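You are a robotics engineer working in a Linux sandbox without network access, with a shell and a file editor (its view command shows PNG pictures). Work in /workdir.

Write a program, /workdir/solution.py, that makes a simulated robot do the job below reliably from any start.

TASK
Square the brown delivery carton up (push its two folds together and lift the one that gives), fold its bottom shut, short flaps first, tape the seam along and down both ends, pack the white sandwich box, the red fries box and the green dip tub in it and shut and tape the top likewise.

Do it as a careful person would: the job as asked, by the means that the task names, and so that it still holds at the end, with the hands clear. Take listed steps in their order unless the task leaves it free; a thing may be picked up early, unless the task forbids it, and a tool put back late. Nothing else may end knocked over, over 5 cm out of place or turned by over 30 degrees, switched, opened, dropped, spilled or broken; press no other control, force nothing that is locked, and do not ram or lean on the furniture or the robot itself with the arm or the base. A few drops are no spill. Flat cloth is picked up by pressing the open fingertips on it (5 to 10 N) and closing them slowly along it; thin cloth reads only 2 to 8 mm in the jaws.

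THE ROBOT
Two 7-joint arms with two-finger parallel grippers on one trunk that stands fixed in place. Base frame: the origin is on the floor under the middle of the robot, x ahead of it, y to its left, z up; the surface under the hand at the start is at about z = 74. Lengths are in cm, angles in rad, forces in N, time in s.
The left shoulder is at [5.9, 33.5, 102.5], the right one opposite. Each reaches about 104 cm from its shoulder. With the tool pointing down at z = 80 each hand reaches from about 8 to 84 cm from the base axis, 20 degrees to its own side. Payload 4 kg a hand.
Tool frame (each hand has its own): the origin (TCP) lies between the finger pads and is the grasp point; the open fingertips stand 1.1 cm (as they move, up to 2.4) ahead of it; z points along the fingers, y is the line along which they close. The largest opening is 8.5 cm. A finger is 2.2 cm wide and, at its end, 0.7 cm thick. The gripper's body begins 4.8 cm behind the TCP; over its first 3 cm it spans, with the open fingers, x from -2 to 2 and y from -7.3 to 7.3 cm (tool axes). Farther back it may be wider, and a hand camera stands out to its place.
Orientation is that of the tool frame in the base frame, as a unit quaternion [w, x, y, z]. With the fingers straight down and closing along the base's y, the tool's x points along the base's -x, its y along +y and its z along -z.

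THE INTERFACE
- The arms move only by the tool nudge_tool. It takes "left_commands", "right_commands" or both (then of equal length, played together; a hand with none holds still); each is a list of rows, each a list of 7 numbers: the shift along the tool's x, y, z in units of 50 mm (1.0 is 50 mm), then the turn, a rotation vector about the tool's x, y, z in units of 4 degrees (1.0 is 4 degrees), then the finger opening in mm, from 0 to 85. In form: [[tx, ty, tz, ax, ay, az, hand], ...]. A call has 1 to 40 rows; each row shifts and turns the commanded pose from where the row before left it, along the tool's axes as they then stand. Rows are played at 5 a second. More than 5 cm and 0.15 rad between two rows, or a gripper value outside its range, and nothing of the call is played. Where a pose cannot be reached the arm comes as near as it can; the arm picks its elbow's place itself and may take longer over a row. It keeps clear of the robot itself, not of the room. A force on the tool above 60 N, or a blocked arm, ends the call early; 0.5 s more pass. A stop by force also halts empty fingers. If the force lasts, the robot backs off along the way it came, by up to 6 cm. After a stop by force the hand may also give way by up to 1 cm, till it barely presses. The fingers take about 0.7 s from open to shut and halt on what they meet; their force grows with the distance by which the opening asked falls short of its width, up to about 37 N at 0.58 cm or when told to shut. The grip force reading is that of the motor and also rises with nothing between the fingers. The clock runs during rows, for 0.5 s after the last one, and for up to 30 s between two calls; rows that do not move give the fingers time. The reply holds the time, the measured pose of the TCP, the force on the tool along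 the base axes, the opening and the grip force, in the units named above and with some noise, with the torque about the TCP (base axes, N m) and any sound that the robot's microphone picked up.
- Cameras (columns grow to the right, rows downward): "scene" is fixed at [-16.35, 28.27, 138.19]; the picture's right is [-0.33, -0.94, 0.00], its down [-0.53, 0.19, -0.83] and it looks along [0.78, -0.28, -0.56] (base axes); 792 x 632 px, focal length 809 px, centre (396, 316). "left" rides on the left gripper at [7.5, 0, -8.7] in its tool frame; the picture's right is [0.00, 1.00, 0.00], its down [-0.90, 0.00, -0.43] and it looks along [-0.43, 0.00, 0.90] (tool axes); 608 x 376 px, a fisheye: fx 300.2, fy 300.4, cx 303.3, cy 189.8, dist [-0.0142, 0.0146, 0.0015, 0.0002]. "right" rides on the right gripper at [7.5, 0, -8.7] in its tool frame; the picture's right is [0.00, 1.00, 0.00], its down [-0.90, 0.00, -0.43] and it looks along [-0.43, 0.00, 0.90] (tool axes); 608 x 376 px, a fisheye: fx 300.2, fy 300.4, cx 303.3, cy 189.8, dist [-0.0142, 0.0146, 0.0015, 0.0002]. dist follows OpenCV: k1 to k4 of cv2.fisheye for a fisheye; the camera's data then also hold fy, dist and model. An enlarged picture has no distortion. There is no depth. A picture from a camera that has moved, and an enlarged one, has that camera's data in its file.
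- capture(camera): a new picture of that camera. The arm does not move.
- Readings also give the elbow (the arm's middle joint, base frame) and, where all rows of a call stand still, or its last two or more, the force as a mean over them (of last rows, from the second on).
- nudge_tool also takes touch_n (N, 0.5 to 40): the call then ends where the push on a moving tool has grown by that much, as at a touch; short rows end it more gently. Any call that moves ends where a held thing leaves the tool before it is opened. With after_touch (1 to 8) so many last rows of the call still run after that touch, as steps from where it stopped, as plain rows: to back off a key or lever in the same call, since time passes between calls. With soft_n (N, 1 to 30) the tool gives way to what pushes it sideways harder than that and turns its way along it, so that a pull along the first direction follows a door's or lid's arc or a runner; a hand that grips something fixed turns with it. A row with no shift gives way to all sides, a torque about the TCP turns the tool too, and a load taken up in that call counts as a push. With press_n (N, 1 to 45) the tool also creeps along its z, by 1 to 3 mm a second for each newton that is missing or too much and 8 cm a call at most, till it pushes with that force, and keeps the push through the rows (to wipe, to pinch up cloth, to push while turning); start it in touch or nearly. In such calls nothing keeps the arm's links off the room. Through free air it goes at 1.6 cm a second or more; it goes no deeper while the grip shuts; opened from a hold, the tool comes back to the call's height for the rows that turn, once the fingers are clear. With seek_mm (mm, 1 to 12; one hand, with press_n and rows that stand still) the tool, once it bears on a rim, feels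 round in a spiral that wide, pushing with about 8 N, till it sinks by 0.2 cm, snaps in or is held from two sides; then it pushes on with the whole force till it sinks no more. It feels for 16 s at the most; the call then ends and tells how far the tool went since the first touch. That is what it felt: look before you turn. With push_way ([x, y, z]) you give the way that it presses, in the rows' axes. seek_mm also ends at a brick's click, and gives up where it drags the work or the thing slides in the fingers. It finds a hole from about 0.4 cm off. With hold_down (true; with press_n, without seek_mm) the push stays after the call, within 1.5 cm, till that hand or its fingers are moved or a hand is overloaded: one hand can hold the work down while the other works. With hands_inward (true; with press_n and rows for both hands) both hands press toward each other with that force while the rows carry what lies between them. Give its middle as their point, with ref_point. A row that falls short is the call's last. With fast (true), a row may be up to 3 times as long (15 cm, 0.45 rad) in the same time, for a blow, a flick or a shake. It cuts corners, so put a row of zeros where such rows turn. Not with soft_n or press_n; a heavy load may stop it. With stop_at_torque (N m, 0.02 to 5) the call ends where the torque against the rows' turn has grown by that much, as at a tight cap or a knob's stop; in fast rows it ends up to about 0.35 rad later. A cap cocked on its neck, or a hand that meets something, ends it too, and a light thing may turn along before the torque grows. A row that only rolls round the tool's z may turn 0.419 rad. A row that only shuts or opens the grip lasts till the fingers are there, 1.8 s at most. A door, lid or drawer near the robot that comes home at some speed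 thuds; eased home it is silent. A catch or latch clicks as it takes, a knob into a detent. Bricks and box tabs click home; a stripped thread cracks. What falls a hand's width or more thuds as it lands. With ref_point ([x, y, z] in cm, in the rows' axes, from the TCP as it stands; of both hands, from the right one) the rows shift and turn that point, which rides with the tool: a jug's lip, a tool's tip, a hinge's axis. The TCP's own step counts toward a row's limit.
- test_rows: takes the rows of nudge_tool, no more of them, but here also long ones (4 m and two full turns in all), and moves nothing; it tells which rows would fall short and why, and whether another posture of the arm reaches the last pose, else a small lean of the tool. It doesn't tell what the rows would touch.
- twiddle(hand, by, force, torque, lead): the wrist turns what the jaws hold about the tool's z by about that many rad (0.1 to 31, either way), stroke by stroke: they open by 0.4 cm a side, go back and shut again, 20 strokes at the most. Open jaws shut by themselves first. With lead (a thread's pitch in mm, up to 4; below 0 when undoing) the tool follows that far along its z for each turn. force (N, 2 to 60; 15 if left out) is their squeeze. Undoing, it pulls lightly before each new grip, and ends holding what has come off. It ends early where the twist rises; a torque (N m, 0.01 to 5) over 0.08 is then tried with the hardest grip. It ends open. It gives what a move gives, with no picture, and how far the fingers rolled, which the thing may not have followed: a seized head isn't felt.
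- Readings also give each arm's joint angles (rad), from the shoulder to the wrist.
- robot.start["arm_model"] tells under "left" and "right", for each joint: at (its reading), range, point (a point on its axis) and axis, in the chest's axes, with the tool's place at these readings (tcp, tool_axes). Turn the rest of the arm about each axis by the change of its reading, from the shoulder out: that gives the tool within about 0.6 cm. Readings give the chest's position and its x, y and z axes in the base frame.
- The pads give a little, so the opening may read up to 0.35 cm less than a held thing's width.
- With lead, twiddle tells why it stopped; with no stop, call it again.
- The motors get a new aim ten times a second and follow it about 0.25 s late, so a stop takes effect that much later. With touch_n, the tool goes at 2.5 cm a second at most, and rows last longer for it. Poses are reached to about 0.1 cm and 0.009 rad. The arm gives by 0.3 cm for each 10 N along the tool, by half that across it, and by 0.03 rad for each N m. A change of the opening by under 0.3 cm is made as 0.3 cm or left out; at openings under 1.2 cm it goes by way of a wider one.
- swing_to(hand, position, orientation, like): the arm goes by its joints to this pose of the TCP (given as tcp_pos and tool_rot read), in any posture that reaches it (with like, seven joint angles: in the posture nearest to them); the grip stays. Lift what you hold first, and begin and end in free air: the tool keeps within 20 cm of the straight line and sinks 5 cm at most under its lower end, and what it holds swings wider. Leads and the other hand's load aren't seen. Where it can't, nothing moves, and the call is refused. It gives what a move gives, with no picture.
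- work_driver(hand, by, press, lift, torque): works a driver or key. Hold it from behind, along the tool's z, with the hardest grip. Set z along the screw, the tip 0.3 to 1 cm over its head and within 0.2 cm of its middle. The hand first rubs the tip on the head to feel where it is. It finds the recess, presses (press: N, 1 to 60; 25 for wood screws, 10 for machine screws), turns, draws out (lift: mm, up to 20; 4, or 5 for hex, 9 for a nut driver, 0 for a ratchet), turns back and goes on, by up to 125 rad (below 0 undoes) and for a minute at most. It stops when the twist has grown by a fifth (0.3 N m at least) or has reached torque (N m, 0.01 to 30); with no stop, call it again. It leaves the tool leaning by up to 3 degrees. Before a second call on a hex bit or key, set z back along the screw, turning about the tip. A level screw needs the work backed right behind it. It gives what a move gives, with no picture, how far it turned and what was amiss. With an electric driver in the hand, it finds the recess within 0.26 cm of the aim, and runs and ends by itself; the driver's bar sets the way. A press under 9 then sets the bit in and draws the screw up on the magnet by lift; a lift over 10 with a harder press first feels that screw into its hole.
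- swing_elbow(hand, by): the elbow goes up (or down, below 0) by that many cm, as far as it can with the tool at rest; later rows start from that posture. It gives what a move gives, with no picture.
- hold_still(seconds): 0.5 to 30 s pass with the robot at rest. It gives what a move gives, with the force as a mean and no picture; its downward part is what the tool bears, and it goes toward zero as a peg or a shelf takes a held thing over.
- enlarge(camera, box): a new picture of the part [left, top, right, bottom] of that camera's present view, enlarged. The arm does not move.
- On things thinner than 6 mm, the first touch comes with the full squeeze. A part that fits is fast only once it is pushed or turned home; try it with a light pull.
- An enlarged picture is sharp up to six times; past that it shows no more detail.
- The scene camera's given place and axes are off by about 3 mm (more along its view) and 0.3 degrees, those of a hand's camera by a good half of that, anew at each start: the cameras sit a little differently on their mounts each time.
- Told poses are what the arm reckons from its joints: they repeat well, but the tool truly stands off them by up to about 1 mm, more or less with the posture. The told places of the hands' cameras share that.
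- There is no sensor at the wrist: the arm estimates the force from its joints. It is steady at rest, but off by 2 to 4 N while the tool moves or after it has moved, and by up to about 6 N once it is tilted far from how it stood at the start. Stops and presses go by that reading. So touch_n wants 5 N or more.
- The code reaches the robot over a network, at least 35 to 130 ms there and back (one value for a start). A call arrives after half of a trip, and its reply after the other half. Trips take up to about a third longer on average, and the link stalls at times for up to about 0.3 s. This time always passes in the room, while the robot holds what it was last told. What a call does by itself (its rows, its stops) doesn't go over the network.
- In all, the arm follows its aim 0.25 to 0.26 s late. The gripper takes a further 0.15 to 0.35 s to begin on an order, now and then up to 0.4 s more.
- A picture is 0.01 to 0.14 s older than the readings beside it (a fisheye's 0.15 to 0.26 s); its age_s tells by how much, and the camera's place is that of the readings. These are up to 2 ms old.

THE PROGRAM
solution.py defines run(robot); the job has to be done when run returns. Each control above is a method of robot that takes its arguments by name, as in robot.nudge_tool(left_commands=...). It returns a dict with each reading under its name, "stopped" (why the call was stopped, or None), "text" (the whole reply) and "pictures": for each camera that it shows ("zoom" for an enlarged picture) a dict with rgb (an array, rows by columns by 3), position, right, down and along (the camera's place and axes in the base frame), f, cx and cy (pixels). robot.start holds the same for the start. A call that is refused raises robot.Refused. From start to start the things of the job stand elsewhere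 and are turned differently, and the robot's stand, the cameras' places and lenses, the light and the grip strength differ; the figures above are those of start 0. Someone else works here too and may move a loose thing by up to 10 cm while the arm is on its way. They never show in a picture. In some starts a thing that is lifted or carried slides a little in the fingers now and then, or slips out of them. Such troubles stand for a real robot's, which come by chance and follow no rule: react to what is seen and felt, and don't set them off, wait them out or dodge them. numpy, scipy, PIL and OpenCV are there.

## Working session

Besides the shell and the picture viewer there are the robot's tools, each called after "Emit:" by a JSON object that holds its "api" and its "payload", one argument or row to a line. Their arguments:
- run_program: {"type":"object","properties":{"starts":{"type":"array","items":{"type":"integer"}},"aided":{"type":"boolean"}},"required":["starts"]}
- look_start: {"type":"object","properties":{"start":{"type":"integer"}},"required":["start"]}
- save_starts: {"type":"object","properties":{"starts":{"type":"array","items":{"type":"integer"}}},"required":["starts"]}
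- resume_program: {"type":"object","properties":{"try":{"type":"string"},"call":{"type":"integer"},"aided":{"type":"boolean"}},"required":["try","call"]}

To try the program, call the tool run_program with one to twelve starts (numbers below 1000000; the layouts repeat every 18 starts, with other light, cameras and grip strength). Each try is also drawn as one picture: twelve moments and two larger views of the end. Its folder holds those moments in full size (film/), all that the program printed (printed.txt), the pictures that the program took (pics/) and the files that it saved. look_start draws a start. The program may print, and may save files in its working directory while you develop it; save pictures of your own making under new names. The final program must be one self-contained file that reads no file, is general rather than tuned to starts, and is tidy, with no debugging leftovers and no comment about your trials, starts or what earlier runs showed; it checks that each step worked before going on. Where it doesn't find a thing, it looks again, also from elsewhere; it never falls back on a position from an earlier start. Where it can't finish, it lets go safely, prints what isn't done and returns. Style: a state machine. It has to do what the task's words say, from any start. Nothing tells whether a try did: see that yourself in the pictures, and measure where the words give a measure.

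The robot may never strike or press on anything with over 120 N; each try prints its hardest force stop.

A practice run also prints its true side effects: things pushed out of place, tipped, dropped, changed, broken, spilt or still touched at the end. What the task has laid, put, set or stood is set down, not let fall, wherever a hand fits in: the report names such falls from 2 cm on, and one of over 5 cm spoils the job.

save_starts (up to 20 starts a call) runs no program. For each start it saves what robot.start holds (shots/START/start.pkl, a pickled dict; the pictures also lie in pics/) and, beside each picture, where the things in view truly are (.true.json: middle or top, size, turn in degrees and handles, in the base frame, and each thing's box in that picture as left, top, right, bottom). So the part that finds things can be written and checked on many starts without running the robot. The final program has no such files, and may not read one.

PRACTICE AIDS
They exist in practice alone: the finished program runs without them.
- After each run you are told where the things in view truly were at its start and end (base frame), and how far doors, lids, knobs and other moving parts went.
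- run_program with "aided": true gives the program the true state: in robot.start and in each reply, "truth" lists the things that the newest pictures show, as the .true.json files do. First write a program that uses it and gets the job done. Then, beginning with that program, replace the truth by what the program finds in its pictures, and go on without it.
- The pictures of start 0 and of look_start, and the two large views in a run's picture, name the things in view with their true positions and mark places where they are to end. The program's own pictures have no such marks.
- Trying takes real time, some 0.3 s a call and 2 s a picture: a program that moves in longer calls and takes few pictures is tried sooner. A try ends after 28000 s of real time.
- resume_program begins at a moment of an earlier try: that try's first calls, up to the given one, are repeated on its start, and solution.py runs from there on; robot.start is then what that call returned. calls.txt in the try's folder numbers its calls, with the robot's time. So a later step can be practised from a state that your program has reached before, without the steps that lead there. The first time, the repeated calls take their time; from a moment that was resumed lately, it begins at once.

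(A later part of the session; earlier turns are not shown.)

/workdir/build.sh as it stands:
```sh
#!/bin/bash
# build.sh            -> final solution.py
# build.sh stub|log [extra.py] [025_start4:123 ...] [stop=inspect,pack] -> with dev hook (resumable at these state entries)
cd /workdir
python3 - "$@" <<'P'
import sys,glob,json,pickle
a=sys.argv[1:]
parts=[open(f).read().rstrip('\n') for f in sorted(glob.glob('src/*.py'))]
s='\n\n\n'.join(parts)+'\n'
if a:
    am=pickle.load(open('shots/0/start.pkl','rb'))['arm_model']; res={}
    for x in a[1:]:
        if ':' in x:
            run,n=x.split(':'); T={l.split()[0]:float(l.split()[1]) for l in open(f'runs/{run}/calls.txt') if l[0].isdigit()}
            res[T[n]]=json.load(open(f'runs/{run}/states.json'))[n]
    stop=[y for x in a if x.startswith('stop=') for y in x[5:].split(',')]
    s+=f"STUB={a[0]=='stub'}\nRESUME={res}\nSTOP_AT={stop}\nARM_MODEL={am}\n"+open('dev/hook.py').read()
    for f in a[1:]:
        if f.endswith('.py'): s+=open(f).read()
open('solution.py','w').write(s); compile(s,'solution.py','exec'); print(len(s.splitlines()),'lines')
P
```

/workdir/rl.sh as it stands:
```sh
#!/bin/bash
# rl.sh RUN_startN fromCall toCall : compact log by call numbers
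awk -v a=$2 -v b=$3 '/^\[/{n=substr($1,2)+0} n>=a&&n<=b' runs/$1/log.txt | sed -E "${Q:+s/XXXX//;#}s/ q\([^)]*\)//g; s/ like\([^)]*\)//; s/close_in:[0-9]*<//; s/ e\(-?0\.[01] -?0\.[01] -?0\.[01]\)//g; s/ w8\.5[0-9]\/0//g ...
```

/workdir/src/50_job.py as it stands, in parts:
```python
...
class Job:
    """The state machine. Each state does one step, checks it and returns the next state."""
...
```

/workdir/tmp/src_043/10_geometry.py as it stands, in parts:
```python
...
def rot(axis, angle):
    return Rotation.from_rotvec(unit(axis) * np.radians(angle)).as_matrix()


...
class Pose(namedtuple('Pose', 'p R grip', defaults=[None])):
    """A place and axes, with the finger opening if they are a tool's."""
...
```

```bash
cd /workdir; sed -n 420,730p src/50_job.py
```

```text
        self.lead(left=flap(range(rest + 5, 46, 5)))
        if side < 0:
            arms.move(step=2, right=[within_reach('right', self.box @ holder[0].moved(x * X), REACH) for x in (0, 12)])
        self.lead(left=flap(range(50, 76, 5)))
        arms.wait(8)
        self.lead(left=flap(range(70, 39, -5)))
        arms.set_fingers('left', 30)
        self.lead(hold=1, left=flap([40], 40, 7))
        if not self.looks_like(self.shape._replace(**{name: 38}), self.shape._replace(**{name: 5})):
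            raise Trouble(f'the {name} flap has sprung back')
        return self.fold_long if self.shape.far < 30 else self.fetch_gun

    # -------------------------------------------------------------------------------------- taping

    def fetch_gun(self):
        arms = self.arms

        def way(gun):
            skew = gun_skew(gun)
            grip = (gun @ gun_grip(skew)).opened(55 + 0.4 * abs(skew))
            upright = [self.box @ taping(x, self.deck + z, lean) @ gun_grip() for x, lean, z in self.COURSE]
            lifted = within_reach('right', grip.moved(3 * Z), LADEN)
            return {'right': [grip.moved(7 * Z), grip] + upending(lifted, upright[0], self.room) + upright}

        if not self.rolled:
            arms.travel(left=[self.box @ pose for pose in holding(self.deck)])
        self.gun = self.close_in(GUN, self.gun, self.eyes.gun, way)
        self.gun_home = self.gun_home or self.gun
        self.take_handle(way(self.gun)['right'][1])
        arms.carrying['right'], arms.held['right'] = GUN, gun_grip()
        arms.move(step=0.7, right=[within_reach('right', arms.aim['right'].moved(lift * Z), LADEN) for lift in (1, 3)])
        return self.return_gun if self.rolled else self.tape

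    def lower(self, hand, tool, name):
        """Bring a hand down beside or round a thing, feeling for anything in its way."""
        if self.arms.move(step=0.5, hold=1, touch=7, **{hand: [over(tool, 5), tool]}):
            raise Trouble(f'the fingers do not get down beside the {name}')

    def take_handle(self, tool):
        self.lower('right', tool, GUN)
        self.arms.set_fingers('right', 0)
        if abs(self.arms.width('right') - HANDLE) > 0.25:
            self.arms.set_fingers('right', 70)
            raise Trouble('the fingers missed the handle')

    def fallen_gun(self, guess):
        seen = self.eyes.fallen_gun(guess)
        return seen if seen and self.room(seen.p[None])[0] > 1 and self.bench.edge.local(seen.p)[1] > -1 else None

    def locate_gun(self):
        """See how the gun lies. One that has fallen may have to be tipped over, slid, turned round or turned over."""
        gun = self.gun = self.look_around(GUN, self.gun, self.fallen_gun, ['right'])
        if on_edge(gun):
            handy = gun.point(GUN_GRIP)[2] > TABLE + 12 and self.box.local(gun.p)[0] > 16 and not taking(gun, self.room)
            return self.lift_gun if handy else self.push_gun
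        turn = gun_turn(gun, self.room, self.bench.edge)
        return self.slide_gun if turn is None else self.push_gun if turn else self.overturn_gun if face_down(gun) else self.fetch_gun

    def lift_gun(self):
        """Take a gun that stands on its nose by the handle, to lay it back in its place."""
        def way(gun):
            grip = (gun @ gun_grip(gun_skew(gun))).opened(70)
            return {'right': [over(grip, 5).moved(-7 * grip.R[:, 2]), grip]}

        self.gun = self.close_in(GUN, self.gun, self.fallen_gun, way)
        self.take_handle(way(self.gun)['right'][1])
        self.arms.carrying['right'], self.arms.held['right'] = GUN, gun_grip()
        self.arms.shift(step=0.7, right=2 * Z + 2 * self.box.R[:, 0])
        return self.return_gun

    def slide_gun(self):
        self.gun = self.slide(GUN, self.gun, ['right'], lambda place: gun_turn(place, self.room, self.bench.edge) is not None)
        return self.locate_gun

    def push_gun(self):
        """Tip the gun over, or push it round till its handle points toward the hand."""
        gun, room, edge = self.gun, self.room, self.bench.edge
        way = toppling(gun, room, edge) if on_edge(gun) else turning(gun, gun_turn(gun, room, edge), room)
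        if not way:
            raise Trouble('the tape gun stands where no hand gets at it')
        self.stand_by('right')
        self.arms.travel(right=[within_reach('right', way[0].moved(9 * Z), REACH), *way])
        self.lower('right', way[0], GUN)
        self.arms.move(step=0.5, hold=2, touch=15, right=way)
        self.rise('right', height=18)
        return self.locate_gun

    def overturn_gun(self):
        """Stand the gun on its nose by a grip that lets it swivel, roll it half round and lay it on its back."""
        def way(gun):
            up, down = overturning(gun)
            return {'right': [up[0].moved(9 * Z).opened(55), *up, *down]}

        arms = self.arms
        self.gun = self.close_in(GUN, self.gun, self.eyes.overturned_gun, way)
        up, down = overturning(self.gun)
        self.take_handle(up[0])
        arms.set_fingers('right', 10 * HANDLE - 3)
        arms.move(step=1, turn=6, right=up + down[:1])
        arms.move(step=0.5, hold=1, touch=15, right=down)
        self.release('right')
        self.rise('right', height=14)
        return self.locate_gun

    def gun_upright(self):
        return self.arms.carrying['right'] == GUN and (self.arms.aim['right'] @ self.arms.held['right'].inverse()).R[2, 2] < 0.5

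    def roller(self, *spots):
        """The tool's poses for spots of the gun's roller: its x, the gun's lean, its height over the carton's top."""
        return [taping(x, self.deck + z, lean) @ self.arms.held['right'] for x, lean, z in spots]

    def tape(self):
        """Hold the long flaps shut and roll the tape up the right end, along the seam and down the left end."""
        arms, deck = self.arms, self.deck
        arms.move(right=upending(arms.aim['right'], self.box @ self.roller(self.COURSE[0])[0], self.room))
        self.find_carton(left=holding(deck))
        self.lead(step=2, left=[on_long_flaps(deck, 12), on_long_flaps(deck, 7)])
        self.lead(step=1, left=on_long_flaps(deck, 0))
        self.lead(step=0.4, hold=3, left=on_long_flaps(deck, -2.2))

        self.lead(step=1.5, hold=2, right=self.roller((19, -32, -TAIL), (15.5, -32, -TAIL)))
        roller = Roller(self, vec(14.5, -32, -TAIL), -X)
        roller.roll(*[(0, 0, TAIL / 2 - 0.1)] * 2)
        roller.lift((1.5, 7, 0.4), (1.5, 22, 2.8), to=(11.4, 8, 2.6))
        roller = Roller(self, vec(11.4, 8, 2), -Z)
        roller.roll(*[(-2.8, 0, 0)] * 3)
        self.lead(step=0.7, left=on_long_flaps(deck, 2, 85))
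        self.lead(left=[on_long_flaps(deck, 3, 0).moved(-3 * X), beside_seam(deck, 3)])
        self.lead(step=0.5, hold=3, left=[beside_seam(deck, 0), beside_seam(deck, -1.5)])
        roller.roll(*[(-3, 4, 0)] * 5)
        roller.lift((-0.4, 2, 1.3), (-3, 12, 1.1), to=(-15.2, 58, -1))
        roller = Roller(self, vec(-14.5, 58, -1), X)
        roller.roll(*[(0, 0, 0.5 - TAIL / 2)] * 2)
        self.cut_tape(roller.spot)

        self.shape, self.rolled = Shape(self.shape.turns, short=90, near=90, far=90), True
        self.lead(step=1, left=beside_seam(deck, 4))
        self.lead(left=beside_seam(deck, 8).moved(-10 * X))
        return self.return_gun

    def cut_tape(self, spot):
        """Lean the blade onto the tape, then take the gun back over the carton."""
        for lean in (49, 45, 41, 37, 33):
            self.lead(turn=2, hold=2, right=self.roller((spot[0], lean, spot[2])))
            if self.arms.heard.endswith('snap'):
                break
        self.lead(step=0.7, right=self.roller((-16.5, lean, spot[2])))
        self.lead(right=self.roller((-17, 24, 4), (20, 0, 5)))

    def return_gun(self):
        arms = self.arms
        self.gun = gun_rest(self.gun_home)
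        if self.gun_upright():
            lifted = within_reach('right', (self.gun @ gun_grip()).moved(4 * Z), LADEN)
            arms.move(right=upending(lifted, self.box @ self.roller(self.COURSE[0])[0], self.room)[::-1])
        self.set_down('right', self.gun, 4)
        if not self.eyes.gun(self.gun):
            raise Trouble('the tape gun is not lying in its place')
        return self.inspect

    def inspect(self):
        """See that the flaps are shut and that the tape runs along the seam and down both ends."""
        self.watch()
        turns = self.shape.turns
        shut = self.looks_like(Shape(turns, short=90, near=90, far=90), Shape(turns, short=77, near=38, far=38))
        self.rolled = False
        if not shut or not self.eyes.taped(self.box, self.deck):
            raise Trouble('the tape does not cover the seam and both ends')
        self.taped.add(turns)
        if turns == UPRIGHT:
            return self.finish
        far = not all(self.grip('right', name, {name: place}, packing=True) for name, place in self.food.items())
        self.work = self.bench.work_place(UPRIGHT, self.food, far)
        return self.turn

    # ------------------------------------------------------------------------------------- packing

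    def grip(self, hand, name, food, packing=False):
        return choose_grip(hand, name, food, self.box, self.room, packing)

    def pack(self):
        """Choose how to go on with the next piece of food: it may first have to be passed on, or slid to where it can be."""
        name = next(iter(self.food))
        self.put_back()
        self.put_right()
        if self.grip('right', name, self.food, packing=True):
            return self.put_in
        return self.pass_on if any(self.grip(hand, name, self.food) for hand in HANDS) else self.slide_food

    def put_in(self):
        arms, name = self.arms, next(iter(self.food))
        self.pick('right', name, 22, lambda held: self.box @ berths(name, held, self.packed)[0], packing=True)
        lowered, final = (berth @ arms.held['right'] for berth in berths(name, arms.held['right'], self.packed))
        self.find_carton(right=[lowered.moved(21 * Z), lowered])
        self.lead(step=1.5, right=[lowered.moved(21 * Z), lowered.moved(7 * Z)])
        if not self.lead(step=0.5, touch=8, right=lowered.moved(0.5 * Z)):
            self.lead(step=0.4, hold=2, right=[final.moved(0.5 * Z), final])
        place = arms.pose('right') @ arms.held['right'].inverse()
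        if place.p[2] - TABLE + SIZE[name][2] > self.deck - 0.5:
            raise Trouble(f'the {name} does not go in')
        self.release('right')
        self.food[name] = Pose.on_table(*place.p[:2], place.yaw, place.p[2] - TABLE)
        arms.move(step=2, hold=1, right=arms.aim['right'].moved((TABLE + 22 - place.p[2]) * Z))
        return self.locate_food

    def locate_food(self):
        """See whether the piece of food that was held last lies in the carton, or where else."""
        name = next(iter(self.food))
        guess, find = self.food[name], lambda place: self.eyes.food(name, place)
        hand = min(HANDS, key=lambda hand: self.arms.pose(hand).gap(guess)[0])
        self.box = self.eyes.carton(self.box, self.shape) or self.box
        seen = self.food[name] = find(guess) or self.look_around(name, guess, find, [hand])
        if outside(self.box.local(seen.p), HALF_LENGTH, HALF_WIDTH) < -1.5:
            self.packed[name] = self.box.inverse() @ self.food.pop(name)
        elif self.bench.off_board(seen.p) < 0:
            self.food[name] = Pose.on_table(*seen.p[:2], seen.yaw, BOARD)
        return self.pack if self.food else self.fold_short

    def pass_on(self):
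        """Take a piece of food by any grip and set it down beside the carton."""
        name = next(iter(self.food))
        hand = 'left' if self.grip('left', name, self.food) else 'right'
        lift = 8 if self.box.local(self.food[name].p)[0] < -HALF_LENGTH else 22

        def spot(held):
            turns = range(0, 360, 15 if name == TUB else 180)
            return min((self.bench.spot(self.box) @ Pose(0 * X, rot(Z, turn)) for turn in turns),
                       key=lambda place: awkwardness(hand, place @ held, self.box))

        self.pick(hand, name, lift, spot)
        place = spot(self.arms.held[hand])
        self.set_down(hand, place, lift - 1)
        self.food[name] = place
        return self.pack

    def slide_food(self):
        name = next(iter(self.food))
        self.food[name] = self.slide(name, self.food[name], HANDS,
                                     lambda place: any(self.grip(hand, name, {**self.food, name: place}) for hand in HANDS))
        return self.locate_food

    def pick(self, hand, name, lift, goal, packing=False):
        """Take a piece of food and lift it, in a posture that suits the place to which a grip takes it."""
        arms = self.arms

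        def grip(place):
            self.food[name] = place
            choice = self.grip(hand, name, self.food, packing)
            if not choice:
                raise Trouble(f'the {hand} hand has no grip on the {name} where it lies')
            return choice

        def way(place):
            turned, held = grip(place)
            aloft = [within_reach(hand, (end @ held).moved(lift * Z)) for end in (turned, goal(held))]
            return {hand: [over(turned @ held, 8).opened(78), turned @ held, *aloft, goal(held) @ held]}

        self.stand_by(hand)
        place = self.close_in(name, self.food[name], lambda guess: self.eyes.food(name, guess), way)
        self.food.update({other: self.eyes.food(other, guess) or guess for other, guess in self.food.items() if other != name})
        self.food[name], held = grip(place)
        tool = self.food[name] @ held
        arms.travel(**{hand: [over(tool, 5), *way(self.food[name])[hand][1:]]})
        self.lower(hand, tool, name)
        if not arms.grasp(hand, SIZE[name][1], 5):
            arms.set_fingers(hand, 78)
            raise Trouble(f'the fingers missed the {name}')
        arms.carrying[hand], arms.held[hand] = name, held
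        arms.shift(step=0.7, **{hand: 2 * Z})
        self.rise(hand, height=tool.p[2] - TABLE + lift)

    def set_down(self, hand, place, height=7):
        """Put what a hand carries at the place and lift the hand off it."""
        arms = self.arms
        tool, reach = place @ arms.held[hand], LADEN if arms.carrying[hand] == GUN else REACH
        arms.travel(**{hand: [within_reach(hand, tool.moved(height * Z), reach), tool]})
        arms.move(step=1.2, **{hand: within_reach(hand, tool.moved(3 * Z), reach)})
        arms.move(step=0.5, hold=2, touch=12, **{hand: [tool.moved(0.8 * Z), tool.moved(0.4 * Z), tool]})
        self.release(hand)
        tool = arms.aim[hand]
        arms.move(step=1.5, hold=1, **{hand: [over(tool, 3), within_reach(hand, over(tool, 7), REACH)]})

    def put_back(self):
        """Set down what the hands hold where it came from."""
        for hand, thing in self.arms.carrying.items():
            if thing:
                self.set_down(hand, gun_rest(self.gun_home) if thing == GUN else self.food[thing])

    def release(self, hand):
        self.arms.carrying[hand] = None
        self.arms.set_fingers(hand, max(50, 10 * self.arms.width(hand) + 8))

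    # -------------------------------------------------------------------------------------- ending

    def finish(self):
        self.arms.travel(**{hand: parked(hand) for hand in HANDS})
        print('The carton is packed and taped.')

    def give_up(self):
        """Set down what the hands hold and tell what is left to do."""
        steps = {'squaring the carton': self.work, 'taping its bottom': BOTTOM_UP in self.taped,
                 'packing it': self.bench and not self.food, 'taping its top': UPRIGHT in self.taped}
        print('Not done: ' + (', '.join(step for step, done in steps.items() if not done) or 'tidying up'))
        self.put_back()


def run(robot):
    job = Job(robot)
    job.run(job.survey)
```

```bash
cd /workdir; cat > dev/x_fail.py <<'E'

_carry = Job.carry; TRIES = []
def carry(job, goal, angle):
    TRIES.append(1)
    if len(TRIES) == 1:   # a weak, skewed grip the first time
        keep, job.taped = job.taped, set()
        job.box = job.box @ Pose(0 * X, rot(Z, -4.5))
        try: return _carry(job, goal, angle)
        finally: job.taped = keep
    return _carry(job, goal, angle)
Job.carry = carry
E
./build.sh log dev/x_fail.py 043_start284:216 stop=pack; cat tmp/v65.out
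```

```text
2292 lines
runs/043_start272/look_0197_likeliest.pkl looks_like:216<turn:315 None 2.0 29.4 (  0.2  -1.6  29.6) (  0.4   0.5   0.2)
runs/043_start273/look_0268_food.pkl locate_food:618 sandwich box 0.0 178.6
```

Emit:
{"api": "resume_program", "payload": {
  "try": "043_start284",
  "call": 216,
  "aided": true
}}

```text
start 284: the program ran to its end; ended at 608 s after 56 calls; force stops 0; side effects: none; picture: runs/047_start284/film.png
truly, at the start (base frame, cm): brown delivery carton middle [63.5, -22.5, 74.2], turned -90.0 degrees; white sandwich box middle [79.0, 22.5, 77.3], turned 2.0 degrees; brown delivery carton inside top [59.0, -22.5, 82.8], turned -90.0 degrees; red fries box middle [79.0, 13.0, 77.2], turned -3.0 degrees; green dip tub middle [79.0, 4.0, 77.1], turned 0.0 degrees; brown delivery carton back bottom flap middle [54.1, -39.5, 75.2], turned to 0.0 degrees (shut 90.0, open 0.0); brown delivery carton right bottom flap middle [54.5, -43.0, 74.5], turned to -0.0 degrees (shut 90.0, open 0.0); brown delivery carton back wall middle [63.5, -39.5, 75.2], turned to 178.0 degrees (shut 90.0, open 0.0); brown delivery carton front bottom flap middle [54.1, -22.5, 74.2], turned to 0.0 degrees (shut 90.0, open 0.0); brown delivery carton right wall middle [63.5, -43.0, 74.5], turned to 2.0 degrees (shut 90.0, open 0.0); brown delivery carton left bottom flap middle [54.5, -19.0, 74.9], turned to 0.0 degrees (shut 90.0, open 0.0); brown delivery carton left wall middle [63.5, -19.0, 74.9], turned to 2.0 degrees (shut 90.0, open 0.0); brown delivery carton back top flap middle [72.9, -39.5, 75.2], turned to 0.0 degrees (shut 90.0, open 0.0); brown delivery carton right top flap middle [72.5, -43.0, 74.5], turned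 to -0.0 degrees (shut 90.0, open 0.0); brown delivery carton front top flap middle [72.9, -22.5, 74.2], turned to 0.0 degrees (shut 90.0, open 0.0); brown delivery carton left top flap middle [72.5, -19.0, 74.9], turned to 0.0 degrees (shut 90.0, open 0.0)
truly, at the end (base frame, cm): brown delivery carton middle [69.2, -19.7, 79.2], turned -67.0 degrees; white sandwich box middle [79.0, 22.5, 77.3], turned 2.0 degrees; red fries box middle [79.0, 13.0, 77.2], turned -3.0 degrees; green dip tub middle [79.0, 4.0, 77.1], turned 0.0 degrees; brown delivery carton right top flap middle [65.9, -34.2, 88.2], turned to 0.5 degrees (shut 90.0, open 0.0); brown delivery carton left top flap middle [56.4, -11.9, 88.2], turned to 0.6 degrees (shut 90.0, open 0.0); brown delivery carton left wall middle [56.4, -11.8, 79.3], turned to 89.8 degrees (shut 90.0, open 0.0); brown delivery carton right wall middle [65.9, -34.3, 79.3], turned to 89.8 degrees (shut 90.0, open 0.0); brown delivery carton left bottom flap middle [58.1, -15.8, 74.6], turned to 89.7 degrees (shut 90.0, open 0.0); brown delivery carton right bottom flap middle [64.2, -30.3, 74.6], turned to 89.7 degrees (shut 90.0, open 0.0); brown delivery carton back top flap middle [53.2, -26.4, 88.7], turned to 0.8 degrees (shut 90.0, open 0.0); brown delivery carton front top flap middle [69.2, -19.7, 88.6], turned to 0.0 degrees (shut 90.0, open 0.0); brown delivery carton back wall middle [53.2, -26.5, 79.3], turned to 90.2 degrees (shut 90.0, open 0.0); red tape gun middle [67.1, -64.2, 76.9], turned -1.0 degrees; black order board middle [79.0, 13.5, 74.6], turned 0.0 degrees; carton leaflet middle [100.5, -31.0, 87.3], turned -90.0 degrees
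truly, parts that move: brown delivery carton back bottom flap turns from 90 (shut) to 0 (open) degrees: 0 at the start, 0 to 90.2 on the way, 89.9 at the end; brown delivery carton right bottom flap turns from 90 (shut) to 0 (open) degrees: -0 at the start, -0 to 89.9 on the way, 89.7 at the end; brown delivery carton back wall turns from 90 (shut) to 0 (open) degrees: 178 at the start, 90.2 to 178 on the way, 90.2 at the end; brown delivery carton front bottom flap turns from 90 (shut) to 0 (open) degrees: 0 at the start, 0 to 90 on the way, 89.9 at the end; brown delivery carton right wall turns from 90 (shut) to 0 (open) degrees: 2 at the start, 2 to 89.8 on the way, 89.8 at the end; brown delivery carton left bottom flap turns from 90 (shut) to 0 (open) degrees: 0 at the start, 0 to 89.9 on the way, 89.7 at the end; brown delivery carton left wall turns from 90 (shut) to 0 (open) degrees: 2 at the start, 2 to 89.8 on the way, 89.8 at the end; brown delivery carton back top flap turns from 90 (shut) to 0 (open) degrees: 0 at the start, 0 to 1.4 on the way, 0.8 at the end
turn: the carton has not turned
```

```bash
cd /workdir; ./rl.sh 047_start284 0 200 | cut -c1-170; cat tmp/v65.out
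```

```text
>> turn at call 0
[1] 499s carry:346 |r p(19.4 -0.2 18.9) e(0.5 3.3 -12.1) F(0 -0 -0)  d(0.2 -0.0) 5
[2] 505s carry:346 swing_to |l p(-19.3 -0.9 18.0) e(2.9 3.1 -7.9) F(2 1 -2)
[3] 507s carry:346 |l p(-19.5 -0.8 18.0) F(2 1 -2) w6.04/0
   see carton  (61.4 -20.2) -66 err(-0.5 -0.3) 1.9 (0.97 0.82 81502.20) 1.8s
[7] 510s carry:349<turn:314 |l p(-16.3 -0.8 14.0) e(3.1 -1.3 -4.0) F(3 1 -1) w6.04/0 |r p(16.5 -0.2 15.1) e(-2.9 1.0 -3.8) F(0 -1 1)  d(0.3 0.1) 2
[8] 513s carry:350<turn:314 |l p(-14.2 -0.6 14.0) e(2.2 0.2 -0.1) F(-4 2 0) w6.08/1 |r p(14.5 -0.2 15.1) e(-2.1 -0.0 -0.0) F(6 -2 0)  d(0.1 0.1) 2
[9] 519s carry:354<turn:314 |l p(-12.9 -0.6 11.0) e(1.0 0.2 -3.1) F(-6 1 2) w5.96/1 |r p(15.8 -0.5 11.9) e(1.7 -0.3 -3.2) F(6 0 4)  d(1.5 -1.8) 2
[10] 520s carry:355<turn:314 |l p(-12.9 -0.5 10.0) e(-0.2 0.0 -0.9) F(-7 0 4) w6.04/2 |r p(15.8 -0.5 10.8) e(0.5 0.0 -0.8) F(6 0 4)
[11] 522s carry:356<turn:314 |l p(-14.1 -0.5 9.8) e(-1.5 -0.0 0.0) F(1 0 -1) w5.92/0 |r p(16.8 -0.5 10.5) e(1.4 0.1 -0.1) F(-2 -0 2)  d(1.3 -1.8) 2
[12] 524s carry:357<turn:314 |l p(-18.1 -0.7 13.6) e(-4.0 -0.1 3.8) F(1 2 -1) w5.92/0 |r p(20.8 -0.4 14.4) e(4.0 0.1 3.9) F(0 0 -0)
   see stance  (1, 90, 90, 90, 90) WRONG Shape(turns=1, shear=90, short=0, near=0, far=0)  1.3s
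!! turn: the carton has not turned
[16] 527s back_off:143<recover:81 |l p(-19.4 1.5 13.6) F(1 2 -1) w6.92/0  d(0.1 -0.1) 0
[17] 529s back_off:144<recover:81 |l p(-22.3 3.5 18.3) e(-2.9 2.0 4.7) F(0 -1 -0) w6.92/0
[18] 531s back_off:143<recover:81 |r p(19.5 0.8 14.4) F(0 0 -0) w1.00/0
[19] 533s back_off:144<recover:81 |r p(21.9 -1.2 19.4) e(2.4 -2.0 5.0) F(1 -0 -1) w1.00/0
[20] 534s rise:132<back_off:145 |l p(-22.2 3.5 33.0) e(0.0 0.0 14.8) F(0 0 -3) w6.92/0 |r p(21.8 -1.1 32.9) e(0.0 -0.0 13.5) F(0 0 0) w1.00/0
>> locate_carton at call 20
[21] 538s watch:215<locate_carton:365 |r p(18.0 -5.0 30.9) e(-3.8 -4.0 -2.0) F(2 0 0)
[22] 543s watch:215<locate_carton:365 swing_to |l p(-24.4 22.4 28.0) e(-2.2 18.9 -4.9) F(1 1 -1) w6.92/0
[23] 548s watch:215<locate_carton:365 swing_to |l p(-23.0 -2.0 25.9) e(1.4 -24.4 -2.0) F(-0 2 -1) w6.92/0
[24] 549s watch:215<locate_carton:365 |l p(-23.0 -2.0 25.9) F(-0 2 -1)
   see carton  (60.3 -21.6) -68 err(-0.5 0.1) -0.2 (0.96 0.97 70113.40) 1.2s
>> turn at call 27
[28] 555s carry:346 |r p(19.6 -0.2 19.1) e(1.2 4.9 -11.8) F(-0 -0 0)  d(0.5 -0.1) 0
[29] 562s carry:346 swing_to |l p(-19.3 -0.7 18.0) e(3.3 1.3 -8.0) F(2 3 -1)
[30] 564s carry:346 |l p(-19.4 -0.7 18.0) F(2 3 -1) w6.04/0
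   see carton  (59.8 -21.8) -66 err(-0.5 -0.4) 2.4 (0.96 0.79 84103.40) 4.3s
[34] 570s carry:349<turn:314 |l p(-16.3 -0.8 14.1) e(3.1 -0.8 -3.9) F(1 2 -1) w6.04/0 |r p(16.5 -0.2 15.1) e(-3.1 0.1 -4.0) F(1 -0 0)  d(0.5 0.1) -1
[35] 573s carry:350<turn:314 |l p(-13.9 -0.5 14.1) e(2.4 0.2 0.0) F(-15 2 1) w6.20/4 |r p(14.6 -0.4 15.2) e(-2.0 -0.2 0.1) F(14 1 1)  d(0.3 0.2) -2
[36] 578s carry:354<turn:314 |l p(-13.1 1.1 10.7) e(0.1 1.9 -3.3) F(-14 -1 -1) w6.12/2 |r p(15.5 -0.4 11.8) e(2.1 -0.2 -3.4) F(16 1 -0)  d(1.2 0.4) -0 t177
[37] 580s carry:355<turn:314 |l p(-13.0 1.1 9.9) e(-0.7 0.1 -1.0) F(-14 -0 3) w6.20/2 |r p(15.5 -0.3 10.8) e(1.4 -0.2 -0.8) F(17 0 1)  d(1.2 0.4) -0 t178
[38] 582s carry:356<turn:314 |l p(-14.2 1.1 9.8) e(-1.8 0.0 0.0) F(1 0 -1) w6.04/0 |r p(15.8 -0.2 10.6) e(1.6 -0.1 0.1) F(1 -1 0) STOP stopped in row 5 (left hand): the h
[39] 582s carry:356<turn:314 |l p(-14.6 1.1 9.8) e(-0.4 0.0 -0.0) F(1 1 0) w6.04/0 |r p(16.4 -0.3 10.5) e(0.6 -0.1 -0.1) F(1 -0 0)
[40] 584s carry:357<turn:314 |l p(-18.6 1.1 13.7) e(-4.0 0.0 3.9) F(1 1 -1) w6.04/0 |r p(20.4 -0.3 14.4) e(4.0 -0.1 3.8) F(-0 -1 0)
   see stance  (2, 90, 0, 0, 0)  1.6s
>> turn at call 43
[44] 590s carry:346 |l p(-19.4 -2.8 13.4) e(0.0 -2.8 -0.3) F(0 0 -2) w6.00/0 |r p(19.6 -2.3 14.4) e(0.0 -1.6 0.0) F(1 0 0)  d(-0.0 -0.4) 1 t180
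   see carton  (60.4 -21.9) -64 err(-0.5 -0.2) 2.9 (0.97 0.85 81083.40) 1.6s
[48] 593s carry:349<turn:314 |l p(-16.4 -2.7 9.2) e(2.8 -0.8 -4.1) F(2 -0 -1) w6.04/0 |r p(16.5 -2.2 10.4) e(-3.2 0.4 -4.0) F(1 -0 1)  d(0.2 -0.1) -1 t180
[49] 596s carry:350<turn:314 |l p(-13.9 -2.6 9.2) e(2.5 0.2 -0.1) F(-15 0 1) w6.20/3 |r p(14.7 -2.4 10.5) e(-1.9 -0.2 0.1) F(15 0 1)  d(0.4 -0.1) -2 t180
[50] 602s carry:354<turn:314 |l p(-12.8 0.8 9.0) e(0.4 3.6 -0.3) F(-15 0 -1) w6.12/1 |r p(15.7 -1.0 10.1) e(2.4 1.2 -0.3) F(15 0 -1)  d(1.5 -0.1) -1
[51] 604s carry:355<turn:314 |l p(-12.8 0.8 8.0) e(-0.6 0.1 -1.2) F(-14 -0 1) w6.16/2 |r p(15.8 -0.9 9.0) e(1.4 -0.2 -1.0) F(16 -0 1)  d(1.6 -0.1) -1
[52] 605s carry:356<turn:314 |l p(-14.0 0.9 8.1) e(-1.9 0.1 -0.1) F(1 1 0) w6.04/0 |r p(16.3 -0.8 8.8) e(2.0 -0.0 -0.1) F(0 0 0) STOP stopped in row 6 (left hand): the he
[53] 607s carry:357<turn:314 |l p(-18.4 0.9 12.0) e(-4.3 0.0 4.0) F(1 -1 -0) w6.04/0 |r p(20.5 -1.0 12.8) e(4.2 -0.2 4.0) F(1 -1 0)
   see stance  (3, 90, 0, 0, 0)  1.3s
>> pack at call 56
runs/043_start272/look_0197_likeliest.pkl looks_like:216<turn:315 None 2.0 29.4 (  0.2  -1.6  29.6) (  0.4   0.5   0.2)
runs/043_start273/look_0268_food.pkl locate_food:618 sandwich box 0.0 178.6
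```

```bash
cd /workdir; ./build.sh; cp -r src tmp/src_048; cp solution.py tmp/solution_048.py; python3 -m pyflakes solution.py 2>&1 | head; cat tmp/v65.out
```

```text
2028 lines
python3.13: No module named pyflakes
runs/043_start272/look_0197_likeliest.pkl looks_like:216<turn:315 None 2.0 29.4 (  0.2  -1.6  29.6) (  0.4   0.5   0.2)
runs/043_start273/look_0268_food.pkl locate_food:618 sandwich box 0.0 178.6
```

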